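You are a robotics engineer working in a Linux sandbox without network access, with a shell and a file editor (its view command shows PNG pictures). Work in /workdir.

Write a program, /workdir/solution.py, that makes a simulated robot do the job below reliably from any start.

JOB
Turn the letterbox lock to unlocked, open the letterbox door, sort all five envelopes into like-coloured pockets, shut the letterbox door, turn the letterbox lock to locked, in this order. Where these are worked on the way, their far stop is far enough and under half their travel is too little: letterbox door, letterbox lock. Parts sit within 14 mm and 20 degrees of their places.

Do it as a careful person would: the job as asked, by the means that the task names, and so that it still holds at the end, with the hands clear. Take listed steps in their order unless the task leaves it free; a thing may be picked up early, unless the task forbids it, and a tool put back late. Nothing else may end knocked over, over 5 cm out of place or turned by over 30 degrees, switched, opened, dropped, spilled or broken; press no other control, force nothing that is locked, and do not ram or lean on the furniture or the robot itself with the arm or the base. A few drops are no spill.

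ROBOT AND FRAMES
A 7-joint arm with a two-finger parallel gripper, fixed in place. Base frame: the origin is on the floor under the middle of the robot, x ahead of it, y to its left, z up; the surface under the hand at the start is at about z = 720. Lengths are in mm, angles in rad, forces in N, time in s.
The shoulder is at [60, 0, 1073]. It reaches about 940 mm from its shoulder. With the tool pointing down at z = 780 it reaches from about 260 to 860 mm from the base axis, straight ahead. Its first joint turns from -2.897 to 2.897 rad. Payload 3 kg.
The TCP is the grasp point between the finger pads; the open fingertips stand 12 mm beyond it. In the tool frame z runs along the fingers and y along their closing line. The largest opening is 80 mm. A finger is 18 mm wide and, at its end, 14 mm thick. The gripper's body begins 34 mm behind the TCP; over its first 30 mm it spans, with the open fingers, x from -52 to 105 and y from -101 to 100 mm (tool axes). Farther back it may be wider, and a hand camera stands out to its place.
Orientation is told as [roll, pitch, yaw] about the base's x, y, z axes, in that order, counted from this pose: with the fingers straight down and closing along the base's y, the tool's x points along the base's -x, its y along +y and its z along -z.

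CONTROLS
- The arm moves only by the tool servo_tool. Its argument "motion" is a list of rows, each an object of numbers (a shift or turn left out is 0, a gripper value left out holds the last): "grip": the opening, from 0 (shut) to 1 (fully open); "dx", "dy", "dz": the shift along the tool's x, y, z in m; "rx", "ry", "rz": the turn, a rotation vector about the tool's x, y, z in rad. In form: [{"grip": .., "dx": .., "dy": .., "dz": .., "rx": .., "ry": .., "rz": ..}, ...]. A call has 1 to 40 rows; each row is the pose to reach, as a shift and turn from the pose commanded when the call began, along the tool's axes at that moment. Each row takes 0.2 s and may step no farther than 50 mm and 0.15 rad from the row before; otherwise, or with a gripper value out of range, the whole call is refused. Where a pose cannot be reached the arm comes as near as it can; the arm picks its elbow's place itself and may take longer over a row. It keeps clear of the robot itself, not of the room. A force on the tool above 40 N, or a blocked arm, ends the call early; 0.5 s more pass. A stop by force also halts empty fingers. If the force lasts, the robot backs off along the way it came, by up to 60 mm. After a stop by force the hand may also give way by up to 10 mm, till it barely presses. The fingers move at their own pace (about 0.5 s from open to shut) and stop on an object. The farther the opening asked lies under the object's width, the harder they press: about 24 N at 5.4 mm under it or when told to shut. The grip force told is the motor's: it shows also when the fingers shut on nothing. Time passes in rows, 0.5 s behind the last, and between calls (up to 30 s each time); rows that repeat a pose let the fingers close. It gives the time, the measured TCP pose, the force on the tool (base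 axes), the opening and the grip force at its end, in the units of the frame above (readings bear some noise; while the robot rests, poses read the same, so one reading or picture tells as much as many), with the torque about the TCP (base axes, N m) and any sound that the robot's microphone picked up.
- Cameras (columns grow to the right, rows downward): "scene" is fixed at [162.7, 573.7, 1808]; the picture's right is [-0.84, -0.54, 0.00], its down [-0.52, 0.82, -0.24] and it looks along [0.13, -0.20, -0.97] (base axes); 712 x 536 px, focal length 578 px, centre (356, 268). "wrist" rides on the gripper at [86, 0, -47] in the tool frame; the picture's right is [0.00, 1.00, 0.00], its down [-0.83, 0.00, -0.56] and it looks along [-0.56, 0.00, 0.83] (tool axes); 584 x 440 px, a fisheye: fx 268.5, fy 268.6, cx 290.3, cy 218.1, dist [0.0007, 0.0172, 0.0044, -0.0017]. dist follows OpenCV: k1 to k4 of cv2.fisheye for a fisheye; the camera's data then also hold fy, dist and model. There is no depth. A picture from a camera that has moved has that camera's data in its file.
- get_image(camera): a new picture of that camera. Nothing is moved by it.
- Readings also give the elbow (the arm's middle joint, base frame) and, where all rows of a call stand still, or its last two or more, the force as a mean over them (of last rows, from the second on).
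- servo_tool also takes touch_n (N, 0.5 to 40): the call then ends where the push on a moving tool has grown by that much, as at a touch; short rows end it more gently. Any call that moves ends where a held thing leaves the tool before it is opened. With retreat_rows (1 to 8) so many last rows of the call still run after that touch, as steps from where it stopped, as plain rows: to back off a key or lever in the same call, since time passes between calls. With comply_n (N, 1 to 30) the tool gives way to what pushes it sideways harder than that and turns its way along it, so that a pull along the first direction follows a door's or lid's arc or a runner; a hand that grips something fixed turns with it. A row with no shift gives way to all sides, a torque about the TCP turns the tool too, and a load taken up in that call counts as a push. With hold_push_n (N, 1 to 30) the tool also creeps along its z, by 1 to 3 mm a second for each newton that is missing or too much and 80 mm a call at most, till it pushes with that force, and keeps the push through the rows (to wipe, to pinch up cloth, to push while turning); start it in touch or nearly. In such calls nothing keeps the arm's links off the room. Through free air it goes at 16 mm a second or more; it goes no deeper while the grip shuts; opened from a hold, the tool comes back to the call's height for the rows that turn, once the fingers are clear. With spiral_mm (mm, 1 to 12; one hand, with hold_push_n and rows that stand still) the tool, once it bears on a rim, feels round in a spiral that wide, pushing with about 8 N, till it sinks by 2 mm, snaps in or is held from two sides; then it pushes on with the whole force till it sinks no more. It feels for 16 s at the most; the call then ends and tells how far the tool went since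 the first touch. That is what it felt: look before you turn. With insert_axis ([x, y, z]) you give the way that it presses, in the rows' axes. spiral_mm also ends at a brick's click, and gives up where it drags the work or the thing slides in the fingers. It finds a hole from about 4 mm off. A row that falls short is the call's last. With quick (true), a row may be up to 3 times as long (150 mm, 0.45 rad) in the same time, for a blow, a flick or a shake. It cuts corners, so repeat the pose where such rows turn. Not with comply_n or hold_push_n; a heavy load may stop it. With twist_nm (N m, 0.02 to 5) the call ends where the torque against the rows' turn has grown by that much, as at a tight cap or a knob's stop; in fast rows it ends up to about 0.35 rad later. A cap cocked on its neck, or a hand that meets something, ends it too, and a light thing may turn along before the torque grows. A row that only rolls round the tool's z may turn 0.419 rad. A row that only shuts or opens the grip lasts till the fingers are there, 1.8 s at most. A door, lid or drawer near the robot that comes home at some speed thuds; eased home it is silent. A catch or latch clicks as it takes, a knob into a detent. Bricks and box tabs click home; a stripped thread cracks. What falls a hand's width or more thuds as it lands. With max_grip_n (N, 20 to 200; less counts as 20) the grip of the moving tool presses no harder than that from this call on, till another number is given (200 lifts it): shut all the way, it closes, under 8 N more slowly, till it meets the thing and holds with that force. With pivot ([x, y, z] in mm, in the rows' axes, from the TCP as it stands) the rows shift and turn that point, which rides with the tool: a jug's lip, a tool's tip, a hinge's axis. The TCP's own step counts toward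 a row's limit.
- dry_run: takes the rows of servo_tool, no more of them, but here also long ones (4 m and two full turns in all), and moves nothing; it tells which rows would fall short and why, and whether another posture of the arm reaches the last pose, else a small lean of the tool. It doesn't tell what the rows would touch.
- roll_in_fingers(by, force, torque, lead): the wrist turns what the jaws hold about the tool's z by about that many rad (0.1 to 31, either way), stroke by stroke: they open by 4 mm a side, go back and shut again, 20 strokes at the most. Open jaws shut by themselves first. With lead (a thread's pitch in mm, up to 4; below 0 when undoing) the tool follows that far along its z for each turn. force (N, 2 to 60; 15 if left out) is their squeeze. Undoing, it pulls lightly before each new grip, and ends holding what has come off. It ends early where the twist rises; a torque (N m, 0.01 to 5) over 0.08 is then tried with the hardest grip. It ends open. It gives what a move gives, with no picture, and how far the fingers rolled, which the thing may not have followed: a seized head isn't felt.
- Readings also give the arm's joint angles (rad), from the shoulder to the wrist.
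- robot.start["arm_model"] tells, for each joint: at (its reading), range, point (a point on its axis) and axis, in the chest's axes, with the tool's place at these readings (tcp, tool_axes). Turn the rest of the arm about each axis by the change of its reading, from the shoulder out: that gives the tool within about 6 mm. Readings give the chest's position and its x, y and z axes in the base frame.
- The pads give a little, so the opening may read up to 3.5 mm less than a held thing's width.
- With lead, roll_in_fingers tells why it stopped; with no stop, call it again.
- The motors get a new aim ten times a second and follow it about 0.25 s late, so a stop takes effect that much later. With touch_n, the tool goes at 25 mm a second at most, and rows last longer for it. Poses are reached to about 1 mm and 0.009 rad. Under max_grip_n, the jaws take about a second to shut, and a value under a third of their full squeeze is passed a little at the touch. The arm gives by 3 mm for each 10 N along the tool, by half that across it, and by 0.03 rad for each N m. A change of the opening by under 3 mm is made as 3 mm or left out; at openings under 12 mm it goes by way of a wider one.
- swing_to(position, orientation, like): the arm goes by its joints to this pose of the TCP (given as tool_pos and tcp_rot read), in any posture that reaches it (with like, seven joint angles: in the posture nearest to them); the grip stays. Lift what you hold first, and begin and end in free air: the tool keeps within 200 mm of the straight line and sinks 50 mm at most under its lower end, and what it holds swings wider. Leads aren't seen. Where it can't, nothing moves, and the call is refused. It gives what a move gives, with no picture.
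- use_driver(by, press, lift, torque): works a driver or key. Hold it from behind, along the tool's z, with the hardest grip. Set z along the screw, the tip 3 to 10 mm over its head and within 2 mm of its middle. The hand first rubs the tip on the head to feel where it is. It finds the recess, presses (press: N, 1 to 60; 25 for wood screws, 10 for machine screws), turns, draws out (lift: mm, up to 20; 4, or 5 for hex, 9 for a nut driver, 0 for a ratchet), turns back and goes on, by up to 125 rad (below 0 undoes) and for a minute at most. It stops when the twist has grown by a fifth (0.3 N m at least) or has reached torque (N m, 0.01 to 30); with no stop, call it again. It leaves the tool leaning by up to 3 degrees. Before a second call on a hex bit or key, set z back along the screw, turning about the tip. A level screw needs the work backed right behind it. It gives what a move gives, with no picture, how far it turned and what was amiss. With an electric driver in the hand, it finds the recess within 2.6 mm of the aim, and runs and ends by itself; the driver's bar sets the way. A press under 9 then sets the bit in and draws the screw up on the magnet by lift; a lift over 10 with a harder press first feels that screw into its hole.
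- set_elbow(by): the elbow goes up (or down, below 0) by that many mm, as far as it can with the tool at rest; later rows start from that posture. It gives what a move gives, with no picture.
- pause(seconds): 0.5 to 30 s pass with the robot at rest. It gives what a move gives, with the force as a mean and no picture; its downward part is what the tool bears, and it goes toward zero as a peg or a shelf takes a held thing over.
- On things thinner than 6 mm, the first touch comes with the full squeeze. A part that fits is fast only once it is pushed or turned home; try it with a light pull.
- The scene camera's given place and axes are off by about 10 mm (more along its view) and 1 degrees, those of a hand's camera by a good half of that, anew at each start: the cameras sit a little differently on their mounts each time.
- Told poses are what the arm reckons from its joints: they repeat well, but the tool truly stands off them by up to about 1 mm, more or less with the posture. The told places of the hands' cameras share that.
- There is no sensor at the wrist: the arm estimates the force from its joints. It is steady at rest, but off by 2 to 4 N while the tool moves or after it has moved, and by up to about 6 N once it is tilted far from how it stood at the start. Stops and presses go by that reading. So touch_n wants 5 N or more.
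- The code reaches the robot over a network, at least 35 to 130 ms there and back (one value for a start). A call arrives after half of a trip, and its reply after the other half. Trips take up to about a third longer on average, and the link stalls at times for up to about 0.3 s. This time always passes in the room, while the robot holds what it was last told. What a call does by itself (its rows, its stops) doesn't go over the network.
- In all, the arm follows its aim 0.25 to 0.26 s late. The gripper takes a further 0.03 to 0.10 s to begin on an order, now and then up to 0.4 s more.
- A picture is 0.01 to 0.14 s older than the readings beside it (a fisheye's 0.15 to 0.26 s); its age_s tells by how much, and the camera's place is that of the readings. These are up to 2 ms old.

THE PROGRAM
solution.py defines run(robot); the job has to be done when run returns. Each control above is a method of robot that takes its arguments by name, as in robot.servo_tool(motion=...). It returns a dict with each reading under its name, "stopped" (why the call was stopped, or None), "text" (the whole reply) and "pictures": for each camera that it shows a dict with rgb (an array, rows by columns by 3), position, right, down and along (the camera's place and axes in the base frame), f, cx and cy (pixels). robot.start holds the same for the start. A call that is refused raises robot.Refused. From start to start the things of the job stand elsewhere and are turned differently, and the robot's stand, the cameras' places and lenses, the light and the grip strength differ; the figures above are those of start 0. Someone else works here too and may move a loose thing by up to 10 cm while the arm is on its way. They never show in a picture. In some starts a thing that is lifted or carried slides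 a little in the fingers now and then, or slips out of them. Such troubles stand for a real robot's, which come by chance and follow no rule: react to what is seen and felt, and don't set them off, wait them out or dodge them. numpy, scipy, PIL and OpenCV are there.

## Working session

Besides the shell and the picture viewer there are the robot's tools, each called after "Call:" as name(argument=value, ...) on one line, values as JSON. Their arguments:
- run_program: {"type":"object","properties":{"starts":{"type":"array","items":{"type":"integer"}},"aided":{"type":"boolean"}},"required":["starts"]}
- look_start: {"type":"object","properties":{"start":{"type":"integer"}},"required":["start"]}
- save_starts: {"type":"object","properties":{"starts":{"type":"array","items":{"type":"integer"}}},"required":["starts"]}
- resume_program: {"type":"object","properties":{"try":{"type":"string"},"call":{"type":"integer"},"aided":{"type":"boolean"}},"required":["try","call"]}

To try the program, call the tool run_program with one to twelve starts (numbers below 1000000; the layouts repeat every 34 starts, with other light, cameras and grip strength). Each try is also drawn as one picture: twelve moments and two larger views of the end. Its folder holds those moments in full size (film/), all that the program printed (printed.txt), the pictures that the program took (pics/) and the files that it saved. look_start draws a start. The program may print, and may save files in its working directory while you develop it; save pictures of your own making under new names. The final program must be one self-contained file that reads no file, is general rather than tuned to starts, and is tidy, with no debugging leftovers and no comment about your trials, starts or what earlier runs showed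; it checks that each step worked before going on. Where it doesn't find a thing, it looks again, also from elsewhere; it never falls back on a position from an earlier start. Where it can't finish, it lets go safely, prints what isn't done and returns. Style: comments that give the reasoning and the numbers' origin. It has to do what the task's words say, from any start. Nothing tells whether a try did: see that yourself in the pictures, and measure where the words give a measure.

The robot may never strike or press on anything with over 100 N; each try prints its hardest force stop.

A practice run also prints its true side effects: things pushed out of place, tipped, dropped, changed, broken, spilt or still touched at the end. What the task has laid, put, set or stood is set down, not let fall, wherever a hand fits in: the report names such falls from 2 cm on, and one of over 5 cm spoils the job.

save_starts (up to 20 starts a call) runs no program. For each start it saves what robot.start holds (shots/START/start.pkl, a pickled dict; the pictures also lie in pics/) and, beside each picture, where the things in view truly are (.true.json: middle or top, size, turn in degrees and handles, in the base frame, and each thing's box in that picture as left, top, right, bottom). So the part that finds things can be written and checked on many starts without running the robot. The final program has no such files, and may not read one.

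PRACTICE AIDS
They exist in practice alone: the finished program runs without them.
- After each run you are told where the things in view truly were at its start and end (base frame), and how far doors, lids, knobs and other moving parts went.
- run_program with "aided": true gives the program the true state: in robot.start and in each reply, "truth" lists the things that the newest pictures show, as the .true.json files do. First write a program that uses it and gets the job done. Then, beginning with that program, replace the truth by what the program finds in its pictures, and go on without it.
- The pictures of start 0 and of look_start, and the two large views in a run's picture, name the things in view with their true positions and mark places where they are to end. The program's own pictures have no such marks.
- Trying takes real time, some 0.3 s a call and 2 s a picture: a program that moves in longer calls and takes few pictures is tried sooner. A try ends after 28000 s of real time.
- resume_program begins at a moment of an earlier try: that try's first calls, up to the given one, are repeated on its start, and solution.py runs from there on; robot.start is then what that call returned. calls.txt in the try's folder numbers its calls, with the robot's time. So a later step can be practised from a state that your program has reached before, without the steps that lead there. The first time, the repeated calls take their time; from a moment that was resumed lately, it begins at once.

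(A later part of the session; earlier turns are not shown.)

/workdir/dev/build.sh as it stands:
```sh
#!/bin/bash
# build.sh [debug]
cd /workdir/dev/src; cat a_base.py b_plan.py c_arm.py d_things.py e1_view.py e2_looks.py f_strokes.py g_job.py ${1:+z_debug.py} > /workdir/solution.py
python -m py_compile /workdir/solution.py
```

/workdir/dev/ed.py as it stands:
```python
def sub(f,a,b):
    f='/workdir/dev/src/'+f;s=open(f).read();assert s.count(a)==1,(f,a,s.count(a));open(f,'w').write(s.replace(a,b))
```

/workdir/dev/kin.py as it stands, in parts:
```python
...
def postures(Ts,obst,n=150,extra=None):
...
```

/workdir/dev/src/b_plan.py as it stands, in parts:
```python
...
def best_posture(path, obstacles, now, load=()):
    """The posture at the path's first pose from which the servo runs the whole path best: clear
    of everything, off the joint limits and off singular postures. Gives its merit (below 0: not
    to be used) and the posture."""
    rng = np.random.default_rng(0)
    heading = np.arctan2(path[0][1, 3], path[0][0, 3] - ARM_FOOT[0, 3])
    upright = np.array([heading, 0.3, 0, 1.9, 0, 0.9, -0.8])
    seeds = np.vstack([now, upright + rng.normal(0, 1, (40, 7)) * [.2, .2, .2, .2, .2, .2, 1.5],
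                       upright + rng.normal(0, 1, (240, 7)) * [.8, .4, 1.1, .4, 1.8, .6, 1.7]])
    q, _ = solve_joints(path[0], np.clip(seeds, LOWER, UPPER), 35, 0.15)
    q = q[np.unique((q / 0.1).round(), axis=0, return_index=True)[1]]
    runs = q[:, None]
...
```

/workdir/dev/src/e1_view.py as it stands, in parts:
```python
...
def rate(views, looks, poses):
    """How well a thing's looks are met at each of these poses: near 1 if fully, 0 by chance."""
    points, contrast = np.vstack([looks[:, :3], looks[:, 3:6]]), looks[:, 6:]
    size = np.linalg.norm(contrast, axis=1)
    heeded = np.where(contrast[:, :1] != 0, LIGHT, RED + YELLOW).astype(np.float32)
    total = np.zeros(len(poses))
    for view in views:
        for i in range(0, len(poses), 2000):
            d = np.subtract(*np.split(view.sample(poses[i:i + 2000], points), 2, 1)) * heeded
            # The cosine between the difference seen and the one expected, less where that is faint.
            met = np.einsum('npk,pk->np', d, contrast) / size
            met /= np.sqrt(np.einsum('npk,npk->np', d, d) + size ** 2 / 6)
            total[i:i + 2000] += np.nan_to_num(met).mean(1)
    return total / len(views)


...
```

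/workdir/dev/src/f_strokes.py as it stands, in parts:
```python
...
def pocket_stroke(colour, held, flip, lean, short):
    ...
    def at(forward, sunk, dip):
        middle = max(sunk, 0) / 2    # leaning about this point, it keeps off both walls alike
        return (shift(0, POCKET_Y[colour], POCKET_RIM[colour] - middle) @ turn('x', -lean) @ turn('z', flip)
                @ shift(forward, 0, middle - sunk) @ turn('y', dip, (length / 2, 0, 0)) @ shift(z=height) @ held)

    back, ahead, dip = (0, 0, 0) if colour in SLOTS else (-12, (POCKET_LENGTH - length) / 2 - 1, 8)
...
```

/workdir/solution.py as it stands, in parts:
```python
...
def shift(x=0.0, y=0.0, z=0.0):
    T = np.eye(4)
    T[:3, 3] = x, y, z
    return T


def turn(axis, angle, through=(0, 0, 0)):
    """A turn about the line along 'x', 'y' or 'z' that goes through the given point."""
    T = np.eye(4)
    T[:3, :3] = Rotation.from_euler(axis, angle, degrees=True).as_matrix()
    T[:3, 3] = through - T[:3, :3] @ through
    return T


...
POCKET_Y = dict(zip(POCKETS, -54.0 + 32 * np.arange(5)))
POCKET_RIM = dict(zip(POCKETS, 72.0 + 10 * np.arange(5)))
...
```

```bash
cd /workdir/dev; sed -n 1,290p src/g_job.py
```

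```text
# ------------------------------------------------------------------ the job

# Where to look from: for the whole desk azimuth and pitch, for the letterbox a pose of the hand.
DESK_VIEWS = ((50, 72), (10, 78), (30, 90), (70, 72), (-20, 78), (35, 62))
FRONT_VIEWS = (((10, -170, 245), 0, 52, 0), ((70, -165, 245), 25, 52, 0), ((20, -220, 290), 5, 52, 0))
# The calibration needs the door seen with the wrist turned every way.
DOOR_VIEWS = (((90, -150, 240), 35, 52, 0), ((20, -170, 250), -20, 45, -75), ((0, -140, 230), 0, 50, -40),
              ((-90, -150, 240), -35, 52, 0), ((0, -140, 230), 0, 50, 40), ((-20, -170, 250), 20, 45, 75),
              ((0, -200, 270), 0, 38, 180))
# The part of the desk that the arm can work on, as a middle and a spread for fit.
WITHIN_REACH = on_table(550, 300, 0), (350, 550, 0, 0, 0, 180)
# Ratings that count as a find: above what chance gives in a search of the whole desk, or nearby.
FOUND = {BOX: 0.82, RACK: 0.8, STAND: 0.72}
SEEN = {BOX: 0.49, RACK: 0.29, STAND: 0.31}
LETTER_TILTS = (20, 0, 35, 48)
CARD_GRIPS = [edge_grip(along, GRIP_DEPTH, 0) for along in (0, -45, 45, -85, 85)]


class Job:
    def __init__(self, robot):
        self.robot, self.arm = robot, Arm(robot)
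        self.mount = np.eye(4)           # from the wrist camera's told pose to its true one
        self.at = {}                     # the frames of the letterbox, the rack and the stand
        self.door, self.key, self.key_out = 0.0, LOCKED, 0.0
        self.letter = LETTER_AT_BACK     # in the letterbox's frame
        self.untaken = list(POCKETS)     # envelopes that are still in the stand or the letterbox
        self.in_rack = []
        self.side = None                 # the way that the envelopes are to lean in the rack
        self.held = None                 # the hand in the frame of the held envelope's top edge

    # -------------------------------------------------------------- getting about

    def obstacles(self, *worked):
        """With things to be worked on named, the hand or its fingers may come close to those."""
        def near(name, part):
            return part if name in worked else NONE

        box, rack, stand = self.at[BOX], self.at[RACK], self.at[STAND]
        # On the way the hand stays above the small things on the desk.
        out = [all_below(TABLE, FINGERS) if worked else all_below(TABLE + 50),
               block(box, (-108, -50, 0), (108, 50, BOX_TOP), near(BOX, FLANGE)),
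               block(rack, (-128, -86, 0), (128, 86, 10), near(RACK, FINGERS)),
               block(stand, (-118, -58, 0), (118, 58, STAND_TOP), near(STAND, FINGERS))]
        if 'door' not in worked:    # its leaf, the hood behind its slot, and its lock
            out += [block(box @ door_frame(self.door), low, high, near(BOX, FLANGE))
                    for low, high in (((-92, -50, 14), (92, -39, 278)), ((-92, -50, 245), (92, -24, 278)),
                                      ((47, -74, 100), (71, -20, 155)))]
        for colour, y, rim in zip(POCKETS, POCKET_Y.values(), POCKET_RIM.values()):
            out.append(block(rack, (-124, y - 10, 0), (124, y + 10, rim), near(RACK, FINGERS)))
            if colour in self.in_rack:
                # From wall to wall of its pocket, an envelope leans by 11 degrees.
                leaning = rack @ pocket_middle(colour) @ turn('x', -11 * self.side)
                top = size_of(colour)[1] - POCKET_DEPTH / 2
                out.append(block(leaning, (-115, -4, 0), (115, 4, top), near(RACK, FINGERS)))
        for colour in self.untaken:
            if colour in SLOTS:
                card = stand @ card_in_slot(colour)
                out.append(block(card, (-111, -3, -CARD[1]), (111, 3, 0), near(STAND, FINGERS)))
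            else:
                letter = box @ self.letter
                out.append(block(letter, (-LETTER[1], -LETTER[0], -2), (0, 0, 2), near(BOX, FLANGE)))
        return out

    def enter(self, name, strokes, *worked, enough=3.5):
        """Goes to the start of the best of these strokes, given in a thing's frame; gives its index."""
        paths = [self.at[name] @ np.array(stroke) for stroke in strokes]
        _, i, q = self.arm.choose(paths, self.obstacles(*worked), enough)
        if q is None:
            raise Trouble('the %s is out of reach' % name)
        self.arm.travel(q, self.obstacles())
        return i

    def move(self, name, poses, step, **options):
        return self.arm.move(self.at[name] @ np.array(poses), step, **options)

    # -------------------------------------------------------------- looking

    def look(self):
        """The arm follows 0.26 s late and a picture is up to 0.26 s old, hence the pause."""
        self.arm.reply = self.robot.pause(seconds=0.7)
        view = View(self.robot.get_image(camera='wrist')['pictures']['wrist'], self.arm.joints)
        view.pose = self.arm.error @ view.told @ self.mount
        return view

    def looks(self, name):
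        if name == BOX:
            return door_front_looks() if self.door < 60 else open_box_looks()
        return rack_looks() if name == RACK else stand_looks([c for c in SLOTS if c in self.untaken])

    def survey(self):
        """Finds the three things anywhere on the desk, from above the tallest of them."""
        arm = self.arm
        arm.move([raised(arm.pose, max(0, TABLE + BOX_TOP + 140 - arm.pose[2, 3]))])
        low = [all_below(TABLE + BOX_TOP + 18)]
        best = dict.fromkeys(FOUND, 0)
        for n, (azimuth, pitch) in enumerate(DESK_VIEWS):
            q = arm.choose([[turn('z', azimuth - 90) @ hand((0, 400, 1200), 0, pitch, 0)]], low, 0)[2]
            if q is None:
                continue
            arm.travel(q, low)
            view = self.look()
            for name in best:
                frame, rating = fit([view], self.looks(name)[0], *WITHIN_REACH, 150000)
                if rating > best[name]:
                    self.at[name], best[name] = frame, rating
            missing = [name for name in best if best[name] < FOUND[name]]
            if n and not missing:
                return
        raise Trouble('not found: the ' + ', the '.join(missing))

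    def calibrate(self):
        """The camera is told to within 8 mm only, and the strokes on the letterbox need 2."""
        arm = self.arm
        arm.grip(80)
        views = []
        for pose in FRONT_VIEWS[:1] + DOOR_VIEWS:
            q = arm.choose([[self.at[BOX] @ hand(*pose)]], self.obstacles(), 0)[2]
            if q is not None:
                arm.travel(q, self.obstacles())
                views.append(self.look())
                if len(views) == 1:
                    self.at[BOX] = fit(views, self.looks(BOX)[0], self.at[BOX], MOVED, 30000)[0]
        self.mount, arm.offsets, box, misfit = calibration(views, self.at[BOX])
        for view in views:
            view.pose = arm_error(view.joints, arm.offsets)[0] @ view.told @ self.mount
        self.at[BOX], rating = fit(views, self.looks(BOX)[1], box, (25, 0, 4, 0, 0, 0), 1000)
        if misfit > 0.5 or rating < SEEN[BOX]:
            raise Trouble('the pictures of the letterbox door disagree')

    def find_things(self):
        self.survey()
        self.calibrate()
        self.locate(RACK)
        self.locate(STAND)

    def measure(self, name, *views):
        """Corrects a thing's frame by these pictures; gives by how much its ends have moved."""
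        was = self.at[name]
        by_panel = name == BOX and self.door < 60
        expected = was @ door_frame(self.door) if by_panel else was
        frame, rating = track(views, self.looks(name), expected, 3 if name == BOX else 0)
        if rating < SEEN[name]:
            raise Trouble('the %s is not seen' % name)
        if by_panel:
            # With the hinge where it was, a panel at another angle is the door's doing, not the box's.
            angle = yaw_of(inv(frame) @ was)
            if np.linalg.norm(carry(frame, HINGE) - carry(was, HINGE)) < 8 and abs(angle - self.door) > 3:
                self.door = max(angle, 0.0)
            frame = frame @ door_frame(-self.door)
        self.at[name] = frame
        ends = grid((-110, 110), 0, 0)
        return np.linalg.norm(carry(frame, ends) - carry(was, ends), axis=1).max()

    def confirm(self, name, *views):
        """The last look before a stroke. A thing that has been moved needs a new plan."""
        if self.measure(name, *views) > 15:
            raise Trouble('the %s has been moved' % name)

    def views_of(self, name):
        """Measures a thing from one place after another, and yields the pictures that show it."""
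        if name == BOX:
            places = [[door_frame(self.door * (self.door < 60)) @ hand(*pose)] for pose in FRONT_VIEWS]
        else:
            height = 380 if len(self.arm.load) else 280
            places = [[turn('z', yaw + flip) @ hand((0, -back, height), 0, pitch, 0)
                       for pitch, back in ((90, 30), (75, 80), (60, 130)) for flip in (0, 180)]
                      for yaw in (90, 0, 50)]
        if not len(self.arm.load):
            self.arm.grip(80)    # open fingers hide least
        for poses in places:
            q = self.arm.choose([[self.at[name] @ T] for T in poses], self.obstacles(), 3.6)[2]
            if q is not None:
                self.arm.travel(q, self.obstacles())
                view = self.look()
                with suppress(Trouble):
                    self.measure(name, view)
                    yield view

    def locate(self, name):
        for view in self.views_of(name):
            return view
        raise Trouble('the %s is not seen' % name)

    # -------------------------------------------------------------- key and door

    def see_key(self):
        """From in front of the key: measures the door by its panel, and the key's angle."""
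        self.arm.grip(80)
        view = self.look()
        self.confirm(BOX, view)
        home = self.at[BOX] @ door_frame(self.door) @ shift(*KEY)
        key, rating = fit([view], key_looks(), home @ turn('y', 45), (3, 2, 3, 0, 70, 0))
        # It can only be drawn at 'locked', and then hangs about 11 mm out of the lock.
        drawn, better = fit([view], key_looks(), home @ shift(0, -11, -2), (5, 3, 3, 0, 12, 0))
        if max(rating, better) < 0.6:
            raise Trouble('the key is not seen in its place')
        normal = (inv(home) @ key)[:3, 2]
        self.key, self.key_out = np.degrees(np.arctan2(normal[0], normal[2])), 0.0
        if better > rating + 0.01:
            self.key, self.key_out = LOCKED, -(inv(home) @ drawn)[1, 3]

    def work_key(self, stroke):
        self.arm.grip(24)
        self.move(BOX, stroke[:2], 8)
        self.arm.grip(0)
        if not 3 < self.arm.opening < 9:    # the bow is 6 thick, and the pads give a little
            raise Trouble('the fingers did not get the key by its faces')
        self.move(BOX, stroke[2:-1], 5)
        self.arm.grip(24)
        self.move(BOX, stroke[-1:], 8)

    def set_lock(self, target):
        """In one stroke or, where the wrist runs out of travel, in two."""
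        for _ in range(5):
            self.locate(BOX)
            if abs(self.key - target) < 6:
                return
            if self.door > 0:
                self.swing_door(0)
            ends = (target, 45) if abs(target - self.key) > 70 else (target,)
            options = [(slant, end) for end in ends for slant in SLANTS]
            strokes = [key_stroke(slant, self.key, end) for slant, end in options]
            slant, end = options[self.enter(BOX, strokes, BOX, enough=3.3)]
            self.see_key()
            self.work_key(key_stroke(slant, self.key, end, self.key_out))
            self.see_key()
        raise Trouble('the key stays at %.0f degrees' % self.key)

    def open_door(self):
        if self.door < AJAR - 10:
            strokes = [pull_stroke(slant, self.door, self.key) for slant in SLANTS]
            slant = SLANTS[self.enter(BOX, strokes, BOX, enough=3.3)]
            self.see_key()
            self.work_key(pull_stroke(slant, self.door, self.key))
            self.door = AJAR
            self.see_key()
            if self.door < AJAR - 10:
                raise Trouble('the door did not follow the key')
        self.swing_door(DOOR_STOP)

    def see_open_door(self):
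        """By its back, which tells the angle to within 4 degrees."""
        for view in self.views_of(BOX):
            square = self.at[BOX] @ door_frame(90)
            door, rating = fit([view], door_back_looks(), square, (0, 0, 0, 0, 0, 28), 300, HINGE)
            if rating > 0.55:
                angle = yaw_of(inv(door) @ self.at[BOX])
                self.door = DOOR_STOP if angle > DOOR_STOP - 5 else angle
                return
        raise Trouble('the open door is not seen')

    def swing_door(self, target):
        """Pushes the door to one of its stops, aiming a degree past it, and sees that it is there."""
        if self.door > 60:
            self.locate(BOX)
        for _ in range(3):
            end = target + np.sign(target - self.door)
            strokes = [push_stroke(self.door, end, flip, tilt) for tilt in (0, 10, 20) for flip in (0, 180)]
            self.arm.grip(0)
            stroke = strokes[self.enter(BOX, strokes, BOX, 'door')]
            if self.move(BOX, stroke[:2], 12, touch_n=12):
                raise Trouble('the fingers came down on something')
            self.move(BOX, stroke[2:-4], 8)
            self.move(BOX, stroke[-4:-1], 3)    # eased home
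            self.move(BOX, stroke[-1:], 20)
            self.door = target
            self.see_open_door() if target else self.locate(BOX)
            if self.door == target:
                return
        raise Trouble('the door stays at %.0f degrees' % self.door)

    # -------------------------------------------------------------- taking the envelopes

    def check_hold(self, colour):
        """The letter is so thin that the pads' give can hide it from the reading of the opening."""
        looks = line(grid((0, 10), 0, (18, 24, 30)), 12 * Y, 0.6 * COLOURS[colour])
        arm = self.arm
        if arm.opening < 0.1 and fit([self.look()], looks, arm.pose, (0, 3, 0, 6, 0, 0), 200)[1] < 0.7:
            arm.load = ()
            raise Trouble('it is not in the fingers')

    def see_card(self, colour, views):
        """Measures how a card leans in its slot."""
        card, rating = fit(views, card_looks(colour), self.at[STAND] @ card_in_slot(colour),
                           (3, 0, 0, 16, 0, 1), 1000, (0, 0, CARD_PIVOT - CARD_TOP))
        if rating < 0.39:
            raise Trouble('the %s one is not seen in its slot' % colour)
        return card
```

```bash
cd /workdir/dev; sed -n 291,560p src/g_job.py
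```

```text
    def part_cards(self, colour, views):
        """A card that has tipped back against the one behind it leaves no gap for a finger."""
        for pair in zip(SLOTS, SLOTS[1:]):
            if colour in pair and set(pair) <= set(self.untaken):
                behind, card = (inv(self.at[STAND]) @ self.see_card(c, views) for c in pair)
                if card[1, 3] - behind[1, 3] < 25:
                    self.arm.grip(0)
                    self.enter(STAND, [tipping_stroke(card)], STAND)
                    self.move(STAND, tipping_stroke(card), 6)
                    raise Trouble('the %s and the %s one lean together' % pair)

    def take_card(self, colour):
        arm = self.arm
        overview = self.locate(STAND)

        def strokes(card, held):
            return [draw_stroke(card @ turn('z', flip), held) for flip in (0, 180)]

        # By the middle of its top edge, unless the arm reaches the slot or the pocket badly so.
        best, held = 0, None
        for grip in CARD_GRIPS:
            draws = strokes(self.at[STAND] @ card_in_slot(colour), grip)
            merit = min(arm.choose(draws, self.obstacles(STAND), 3.6)[0], self.best_way_in(colour, [grip])[0])
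            merit -= abs(grip[0, 3]) / 200
            if merit > best:
                best, held = merit, grip
            if merit > 2.6:
                break
        if held is None:
            raise Trouble('its slot or its pocket is out of reach')
        arm.grip(15)    # leaves 8 mm to this card and as much to the next ones
        which = self.enter(STAND, strokes(card_in_slot(colour), held), STAND, enough=9)
        views = [overview, self.look()]
        self.confirm(STAND, *views)
        self.part_cards(colour, views)
        stroke = strokes(self.see_card(colour, views), held)[which]
        arm.move(stroke[:2], 20)
        for pose, opening in zip(stroke[2:4], (8, 0)):
            if arm.move([pose], 5, touch_n=10):
                raise Trouble('the fingers came down on something')
            arm.grip(opening)
        self.check_hold(colour)
        arm.move(stroke[4:6], 5)
        arm.move(stroke[6:], 20)
        self.check_hold(colour)
        self.untaken.remove(colour)
        self.held, arm.load = held, envelope_outline(CARD, held)

    def see_letter(self, *views):
        """Measures the letter in the box; gives whether it is tipped."""
        middle = (-LETTER[1] / 2, -LETTER[0] / 2, 0)
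        fits = [fit(views, letter_looks(), self.at[BOX] @ T, spread, 6000, middle) for T, spread in (
            (LETTER_AT_BACK, (45, 5, 10, 5, 8, 4)), (LETTER_TIPPED, (12, 5, 10, 6, 8, 4)))]
        letter, rating = max(fits, key=lambda found: found[1])
        if rating < 0.5:
            raise Trouble('it is not seen standing in the letterbox')
        self.letter = inv(self.at[BOX]) @ letter
        return letter is fits[1][0]

    def take_letter(self):
        arm = self.arm
        views = [self.locate(BOX)]
        if not self.see_letter(*views):
            parts = hook_stroke()
            self.enter(BOX, [[T for poses, _ in parts for T in poses]], BOX)
            self.confirm(BOX, views[0], self.look())
            self.letter = LETTER_TIPPED
            for poses, step in parts:
                self.move(BOX, poses, step)
            views = [self.look(), self.locate(BOX)]
            if not self.see_letter(*views):
                raise Trouble('it has fallen back')
        ends = ((80, -140, 130), (120, -135, 150), (60, -140, 60))
        strokes = [sum(pinch_stroke(self.letter, end), []) for end in ends]
        end = ends[self.enter(BOX, strokes, BOX, enough=3.3)]
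        if not self.see_letter(*views, self.look()):
            raise Trouble('it has fallen back')
        way_in, way_out = pinch_stroke(self.letter, end)
        arm.grip(64)    # any wider, and the outer finger meets the door
        self.move(BOX, way_in[:2], 10)
        self.move(BOX, way_in[2:], 4)
        arm.grip(14)
        arm.grip(0)
        self.move(BOX, way_out[:5], 6)
        self.move(BOX, way_out[5:], 15)
        self.check_hold('brown')
        self.untaken.remove('brown')
        self.held = None
        arm.load = envelope_outline(LETTER, letter_grip(62))

    def steepen_grip(self):
        """Held as it comes out of the box, the letter would bring the hand down on the rack."""
        arm = self.arm
        load, arm.load = arm.load, ()
        try:
            tilt = LETTER_TILTS[self.best_way_in('brown', [letter_grip(t) for t in LETTER_TILTS])[1] or 0]
            # The corner rests between two slots of the empty stand, which gives the wrist room.
            strokes = [turn('z', yaw) @ shift(30, 0, STAND_TOP) @ np.array(steepening_stroke(tilt))
                       for yaw in (20, 160, -20, -160, 50, 130, -50, -130)]
            _, i, q = arm.choose([self.at[STAND] @ s for s in strokes], self.obstacles('desk'), 3.6)
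        finally:
            arm.load = load
        if q is None:
            raise Trouble('the stand is out of reach')
        arm.travel(q, self.obstacles())
        self.confirm(STAND, self.look())
        stroke = strokes[i]
        self.move(STAND, [stroke[0], raised(stroke[1], 25)], 15)
        self.move(STAND, stroke[1:-1], 5)
        self.held, arm.load = letter_grip(tilt), envelope_outline(LETTER, letter_grip(tilt))
        self.move(STAND, stroke[-1:], 12)

    # -------------------------------------------------------------- into the rack

    def best_way_in(self, colour, grips):
        """The merit, the grip's index and the last arguments of pocket_stroke that suit the arm best."""
        best = (0, None, None)
        for short in (0, 16, 32):
            leans = (7, 10, 12.5) if colour in SLOTS or self.side < 0 else (-7, -10, 7, 12.5)
            ways = [(flip, self.side * lean, short) for lean in leans for flip in (0, 180)]
            for n, held in enumerate(grips):
                strokes = [self.at[RACK] @ np.array(pocket_stroke(colour, held, *way)) for way in ways]
                merit, i, _ = self.arm.choose(strokes, self.obstacles(RACK), 3.4)
                if merit - short / 40 > best[0]:
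                    best = (merit - short / 40, n, ways[i])
                if merit > 3.4:
                    break
            if best[0] > 2.2:
                break
        return best

    def choose_side(self):
        """The cards all lean the same way: the one that leaves most room at the rack's two ends, and
        for the arm when it reaches into the letterbox."""
        merits, hook = {}, self.at[BOX] @ np.array([T for poses, _ in hook_stroke() for T in poses])
        for self.side in (-1, 1):
            self.in_rack, self.untaken = list(SLOTS), ['brown']
            worst = min(self.best_way_in('brown', [letter_grip(t) for t in LETTER_TILTS])[0],
                        self.arm.choose([hook], self.obstacles(BOX), 0)[0] + 0.5)
            for colour, self.in_rack in (('red', []), ('teal', POCKETS[1:-1])):
                worst = min(worst, self.best_way_in(colour, CARD_GRIPS)[0])
            merits[self.side] = worst
            if worst > 3.2:
                break
        self.in_rack, self.untaken, self.side = [], list(POCKETS), max(merits, key=merits.get)

    def place(self, colour):
        arm = self.arm
        for measured in (False, True):
            way = self.best_way_in(colour, [self.held])[2]
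            if way is None:
                raise Trouble('its pocket is out of reach')
            stroke = pocket_stroke(colour, self.held, *way)
            self.enter(RACK, [stroke], RACK)
            # The envelopes hide much of the rack from here: enough is seen to tell that it is still
            # in its place, but a new place is measured from higher up.
            rack = self.at[RACK]
            if measured or apart(track([self.look()], self.looks(RACK), rack)[0], rack)[0] < 6:
                break
            self.locate(RACK)
        self.check_hold(colour)
        # If it catches on an end of the pocket, it has slid in the fingers: try it either way along.
        for along in (0, -7, 7, -14):
            poses = self.at[RACK] @ shift(along * np.cos(np.radians(way[0]))) @ np.array(stroke)
            arm.move(poses[1:2], 15)
            if not arm.move(poses[2:-2], 4, touch_n=10):
                arm.move(poses[-2:-1], 4, touch_n=8)    # it is past the rim: a touch now is the floor
                break
            self.lift(45)
        else:
            self.lift(45)
            self.locate(RACK)
            raise Trouble('it does not go into its pocket')
        arm.load = ()
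        self.in_rack.append(colour)
        arm.grip(10)    # no wider, or the fingers push the envelopes beside it
        arm.move([drawn_back(arm.pose, 45)], 8)
        arm.move(poses[-1:], 25)

    def in_pocket(self, colour):
        """Seen from above, a far top corner of a sorted envelope stands out past its pocket's end."""
        length, height = size_of(colour)
        top = height - POCKET_DEPTH / 2
        for view in self.views_of(RACK):
            middle = self.at[RACK] @ pocket_middle(colour)
            for end in (-1, 1):
                corner = grid(end * (length / 2 - np.arange(3, 16, 4)), 0, (top - 2, top - 6))
                looks = line(corner, 8 * Y, 0.6 * COLOURS[colour])
                far = end * (inv(middle) @ view.pose)[0, 3] < 30
                if far and fit([view], looks, middle, (5, 0, 0, 15, 0, 0), 400)[1] > 0.55:
                    return True
        return False

    def sort(self, colour):
        """Goes on from wherever an earlier attempt has left this envelope."""
        if self.side is None:
            self.choose_side()
        if colour in self.untaken:
            self.take_card(colour) if colour in SLOTS else self.take_letter()
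        if len(self.arm.load):
            if self.held is None:
                self.steepen_grip()
            self.place(colour)
        if not self.in_pocket(colour):
            raise Trouble('it is not seen in its pocket')

    # -------------------------------------------------------------- when a step fails

    def lift(self, by):
        """Takes the held envelope up in its own plane, which is square to the tool's y."""
        normal = self.arm.pose[:3, 1]
        self.arm.move([shift(*by * (Z - normal[2] * normal)) @ self.arm.pose], 8)

    def back_off(self):
        """Gets the hand out into free air, the way its fingers point."""
        arm = self.arm
        if not len(arm.load) and arm.opening < 20:
            arm.grip(arm.opening + 12)
        for _ in range(3):
            if len(self.at) < 3 or clearance(arm.joints, self.obstacles(), arm.load)[0, 1:-2].min() > 20:
                return
            self.lift(45) if len(arm.load) else arm.move([drawn_back(arm.pose, 45)], 8)

    def put_down(self):
        """Lowers an envelope that can't be sorted till it touches, and only then lets go."""
        arm = self.arm
        if len(arm.load):
            arm.move([raised(arm.pose, TABLE - carry(arm.pose, arm.load)[:, 2].min())], 5, touch_n=6)
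            arm.load = ()
            arm.grip(20)
            arm.move([drawn_back(arm.pose, 60)], 8)

    def attempt(self, step, *arguments):
        """Gives None once the step has worked, or else what went wrong the last time."""
        for _ in range(4):
            try:
                return step(*arguments)
            except (Trouble, self.robot.Refused) as trouble:
                reason = str(trouble)
            with suppress(Trouble, self.robot.Refused):
                self.back_off()
        with suppress(Trouble, self.robot.Refused):
            self.put_down()
        return reason


def run(robot):
    job = Job(robot)
    # The pockets are filled from the low side up, so that each envelope leans over ones already in.
    # The letter is last, because it needs the empty stand to be turned on.
    steps = [('find the things', job.find_things), ('unlock the letterbox', job.set_lock, UNLOCKED),
             ('open the door', job.open_door)]
    steps += [('sort the %s envelope' % colour, job.sort, colour) for colour in POCKETS[1:] + POCKETS[:1]]
    steps += [('shut the door', job.swing_door, 0), ('lock the letterbox', job.set_lock, LOCKED)]
    for n, (what, step, *arguments) in enumerate(steps):
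        reason = job.attempt(step, *arguments)
        if reason:
            print('Not done: %s (%s).' % (what, reason))
            # One envelope gone astray holds up nothing else, unless it is still in the door's way.
            if step != job.sort or arguments == ['brown'] and 'brown' in job.untaken:
                print('Not begun: %s.' % (', '.join(later[0] for later in steps[n + 1:]) or 'nothing'))
                return
```

```bash
cd /workdir/dev; cat > /tmp/e.py <<'EOF'
from ed import sub
sub('f_strokes.py', """        return (shift(0, POCKET_Y[colour], POCKET_RIM[colour] - middle) @ turn('x', -lean) @ turn('z', flip)
                @ shift(forward, 0, middle - sunk) @ turn('y', dip, (length / 2, 0, 0)) @ shift(z=height) @ held)
""", """        plane = shift(0, POCKET_Y[colour], POCKET_RIM[colour] - middle) @ turn('x', -lean) @ turn('z', flip)
        foot = plane @ shift(forward, 0, middle - sunk) @ turn('y', dip, (length / 2, 0, 0))
        return foot @ shift(z=height) @ held
""")
sub('g_job.py', """LETTER_TILTS = (20, 0, 35, 48)
CARD_GRIPS =""", """# Ways to hold an envelope over the rack, in the order of liking: for the letter the hand's tilt
# from upright, for a card how far from the middle of its top edge it is gripped.
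LETTER_TILTS = (20, 0, 35, 48)
CARD_GRIPS =""")
sub('b_plan.py', """    of everything, off the joint limits and off singular postures. Gives its merit (below 0: not
    to be used) and the posture.\"\"\"""", """    of everything, off the joint limits and off singular postures. Gives its merit and the posture.
    A merit of about 3.5 or more means room to spare in all three; below 0 it is not to be used.\"\"\"""")
sub('e1_view.py', """    \"\"\"How well a thing's looks are met at each of these poses: near 1 if fully, 0 by chance.\"\"\"""",
"""    \"\"\"How well a thing's looks are met at each of these poses: near 1 if fully, 0 by chance.
    The limits set on such ratings lie between what the thing gives and what its empty place gives.\"\"\"""")
EOF
python /tmp/e.py 2>&1 || (cd /workdir/dev && PYTHONPATH=. python /tmp/e.py); ./build.sh; awk 'length>110{print FILENAME": "FNR": "length}' /workdir/solution.py; wc /workdir/solution.py; grep -n "truth\|open(\|pickle\|print(" /workdir/solution.py; python -m pyflakes /workdir/solution.py 2>&1 | head
```

```text
Traceback (most recent call last):
  File "/tmp/e.py", line 1, in <module>
    from ed import sub
ModuleNotFoundError: No module named 'ed'
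 1483  9948 73228 /workdir/solution.py
1479:            print('Not done: %s (%s).' % (what, reason))
1482:                print('Not begun: %s.' % (', '.join(later[0] for later in steps[n + 1:]) or 'nothing'))
python3.13: No module named pyflakes
```

```bash
cd /workdir; grep -n "foot = plane\|Ways to hold\|A merit of\|The limits set" solution.py; cp -r dev/src dev/src_old11; cp solution.py dev/solution_u1.py
```

```text
218:    A merit of about 3.5 or more means room to spare in all three; below 0 it is not to be used."""
591:    The limits set on such ratings lie between what the thing gives and what its empty place gives."""
921:        foot = plane @ shift(forward, 0, middle - sunk) @ turn('y', dip, (length / 2, 0, 0))
945:# Ways to hold an envelope over the rack, in the order of liking: for the letter the hand's tilt
```

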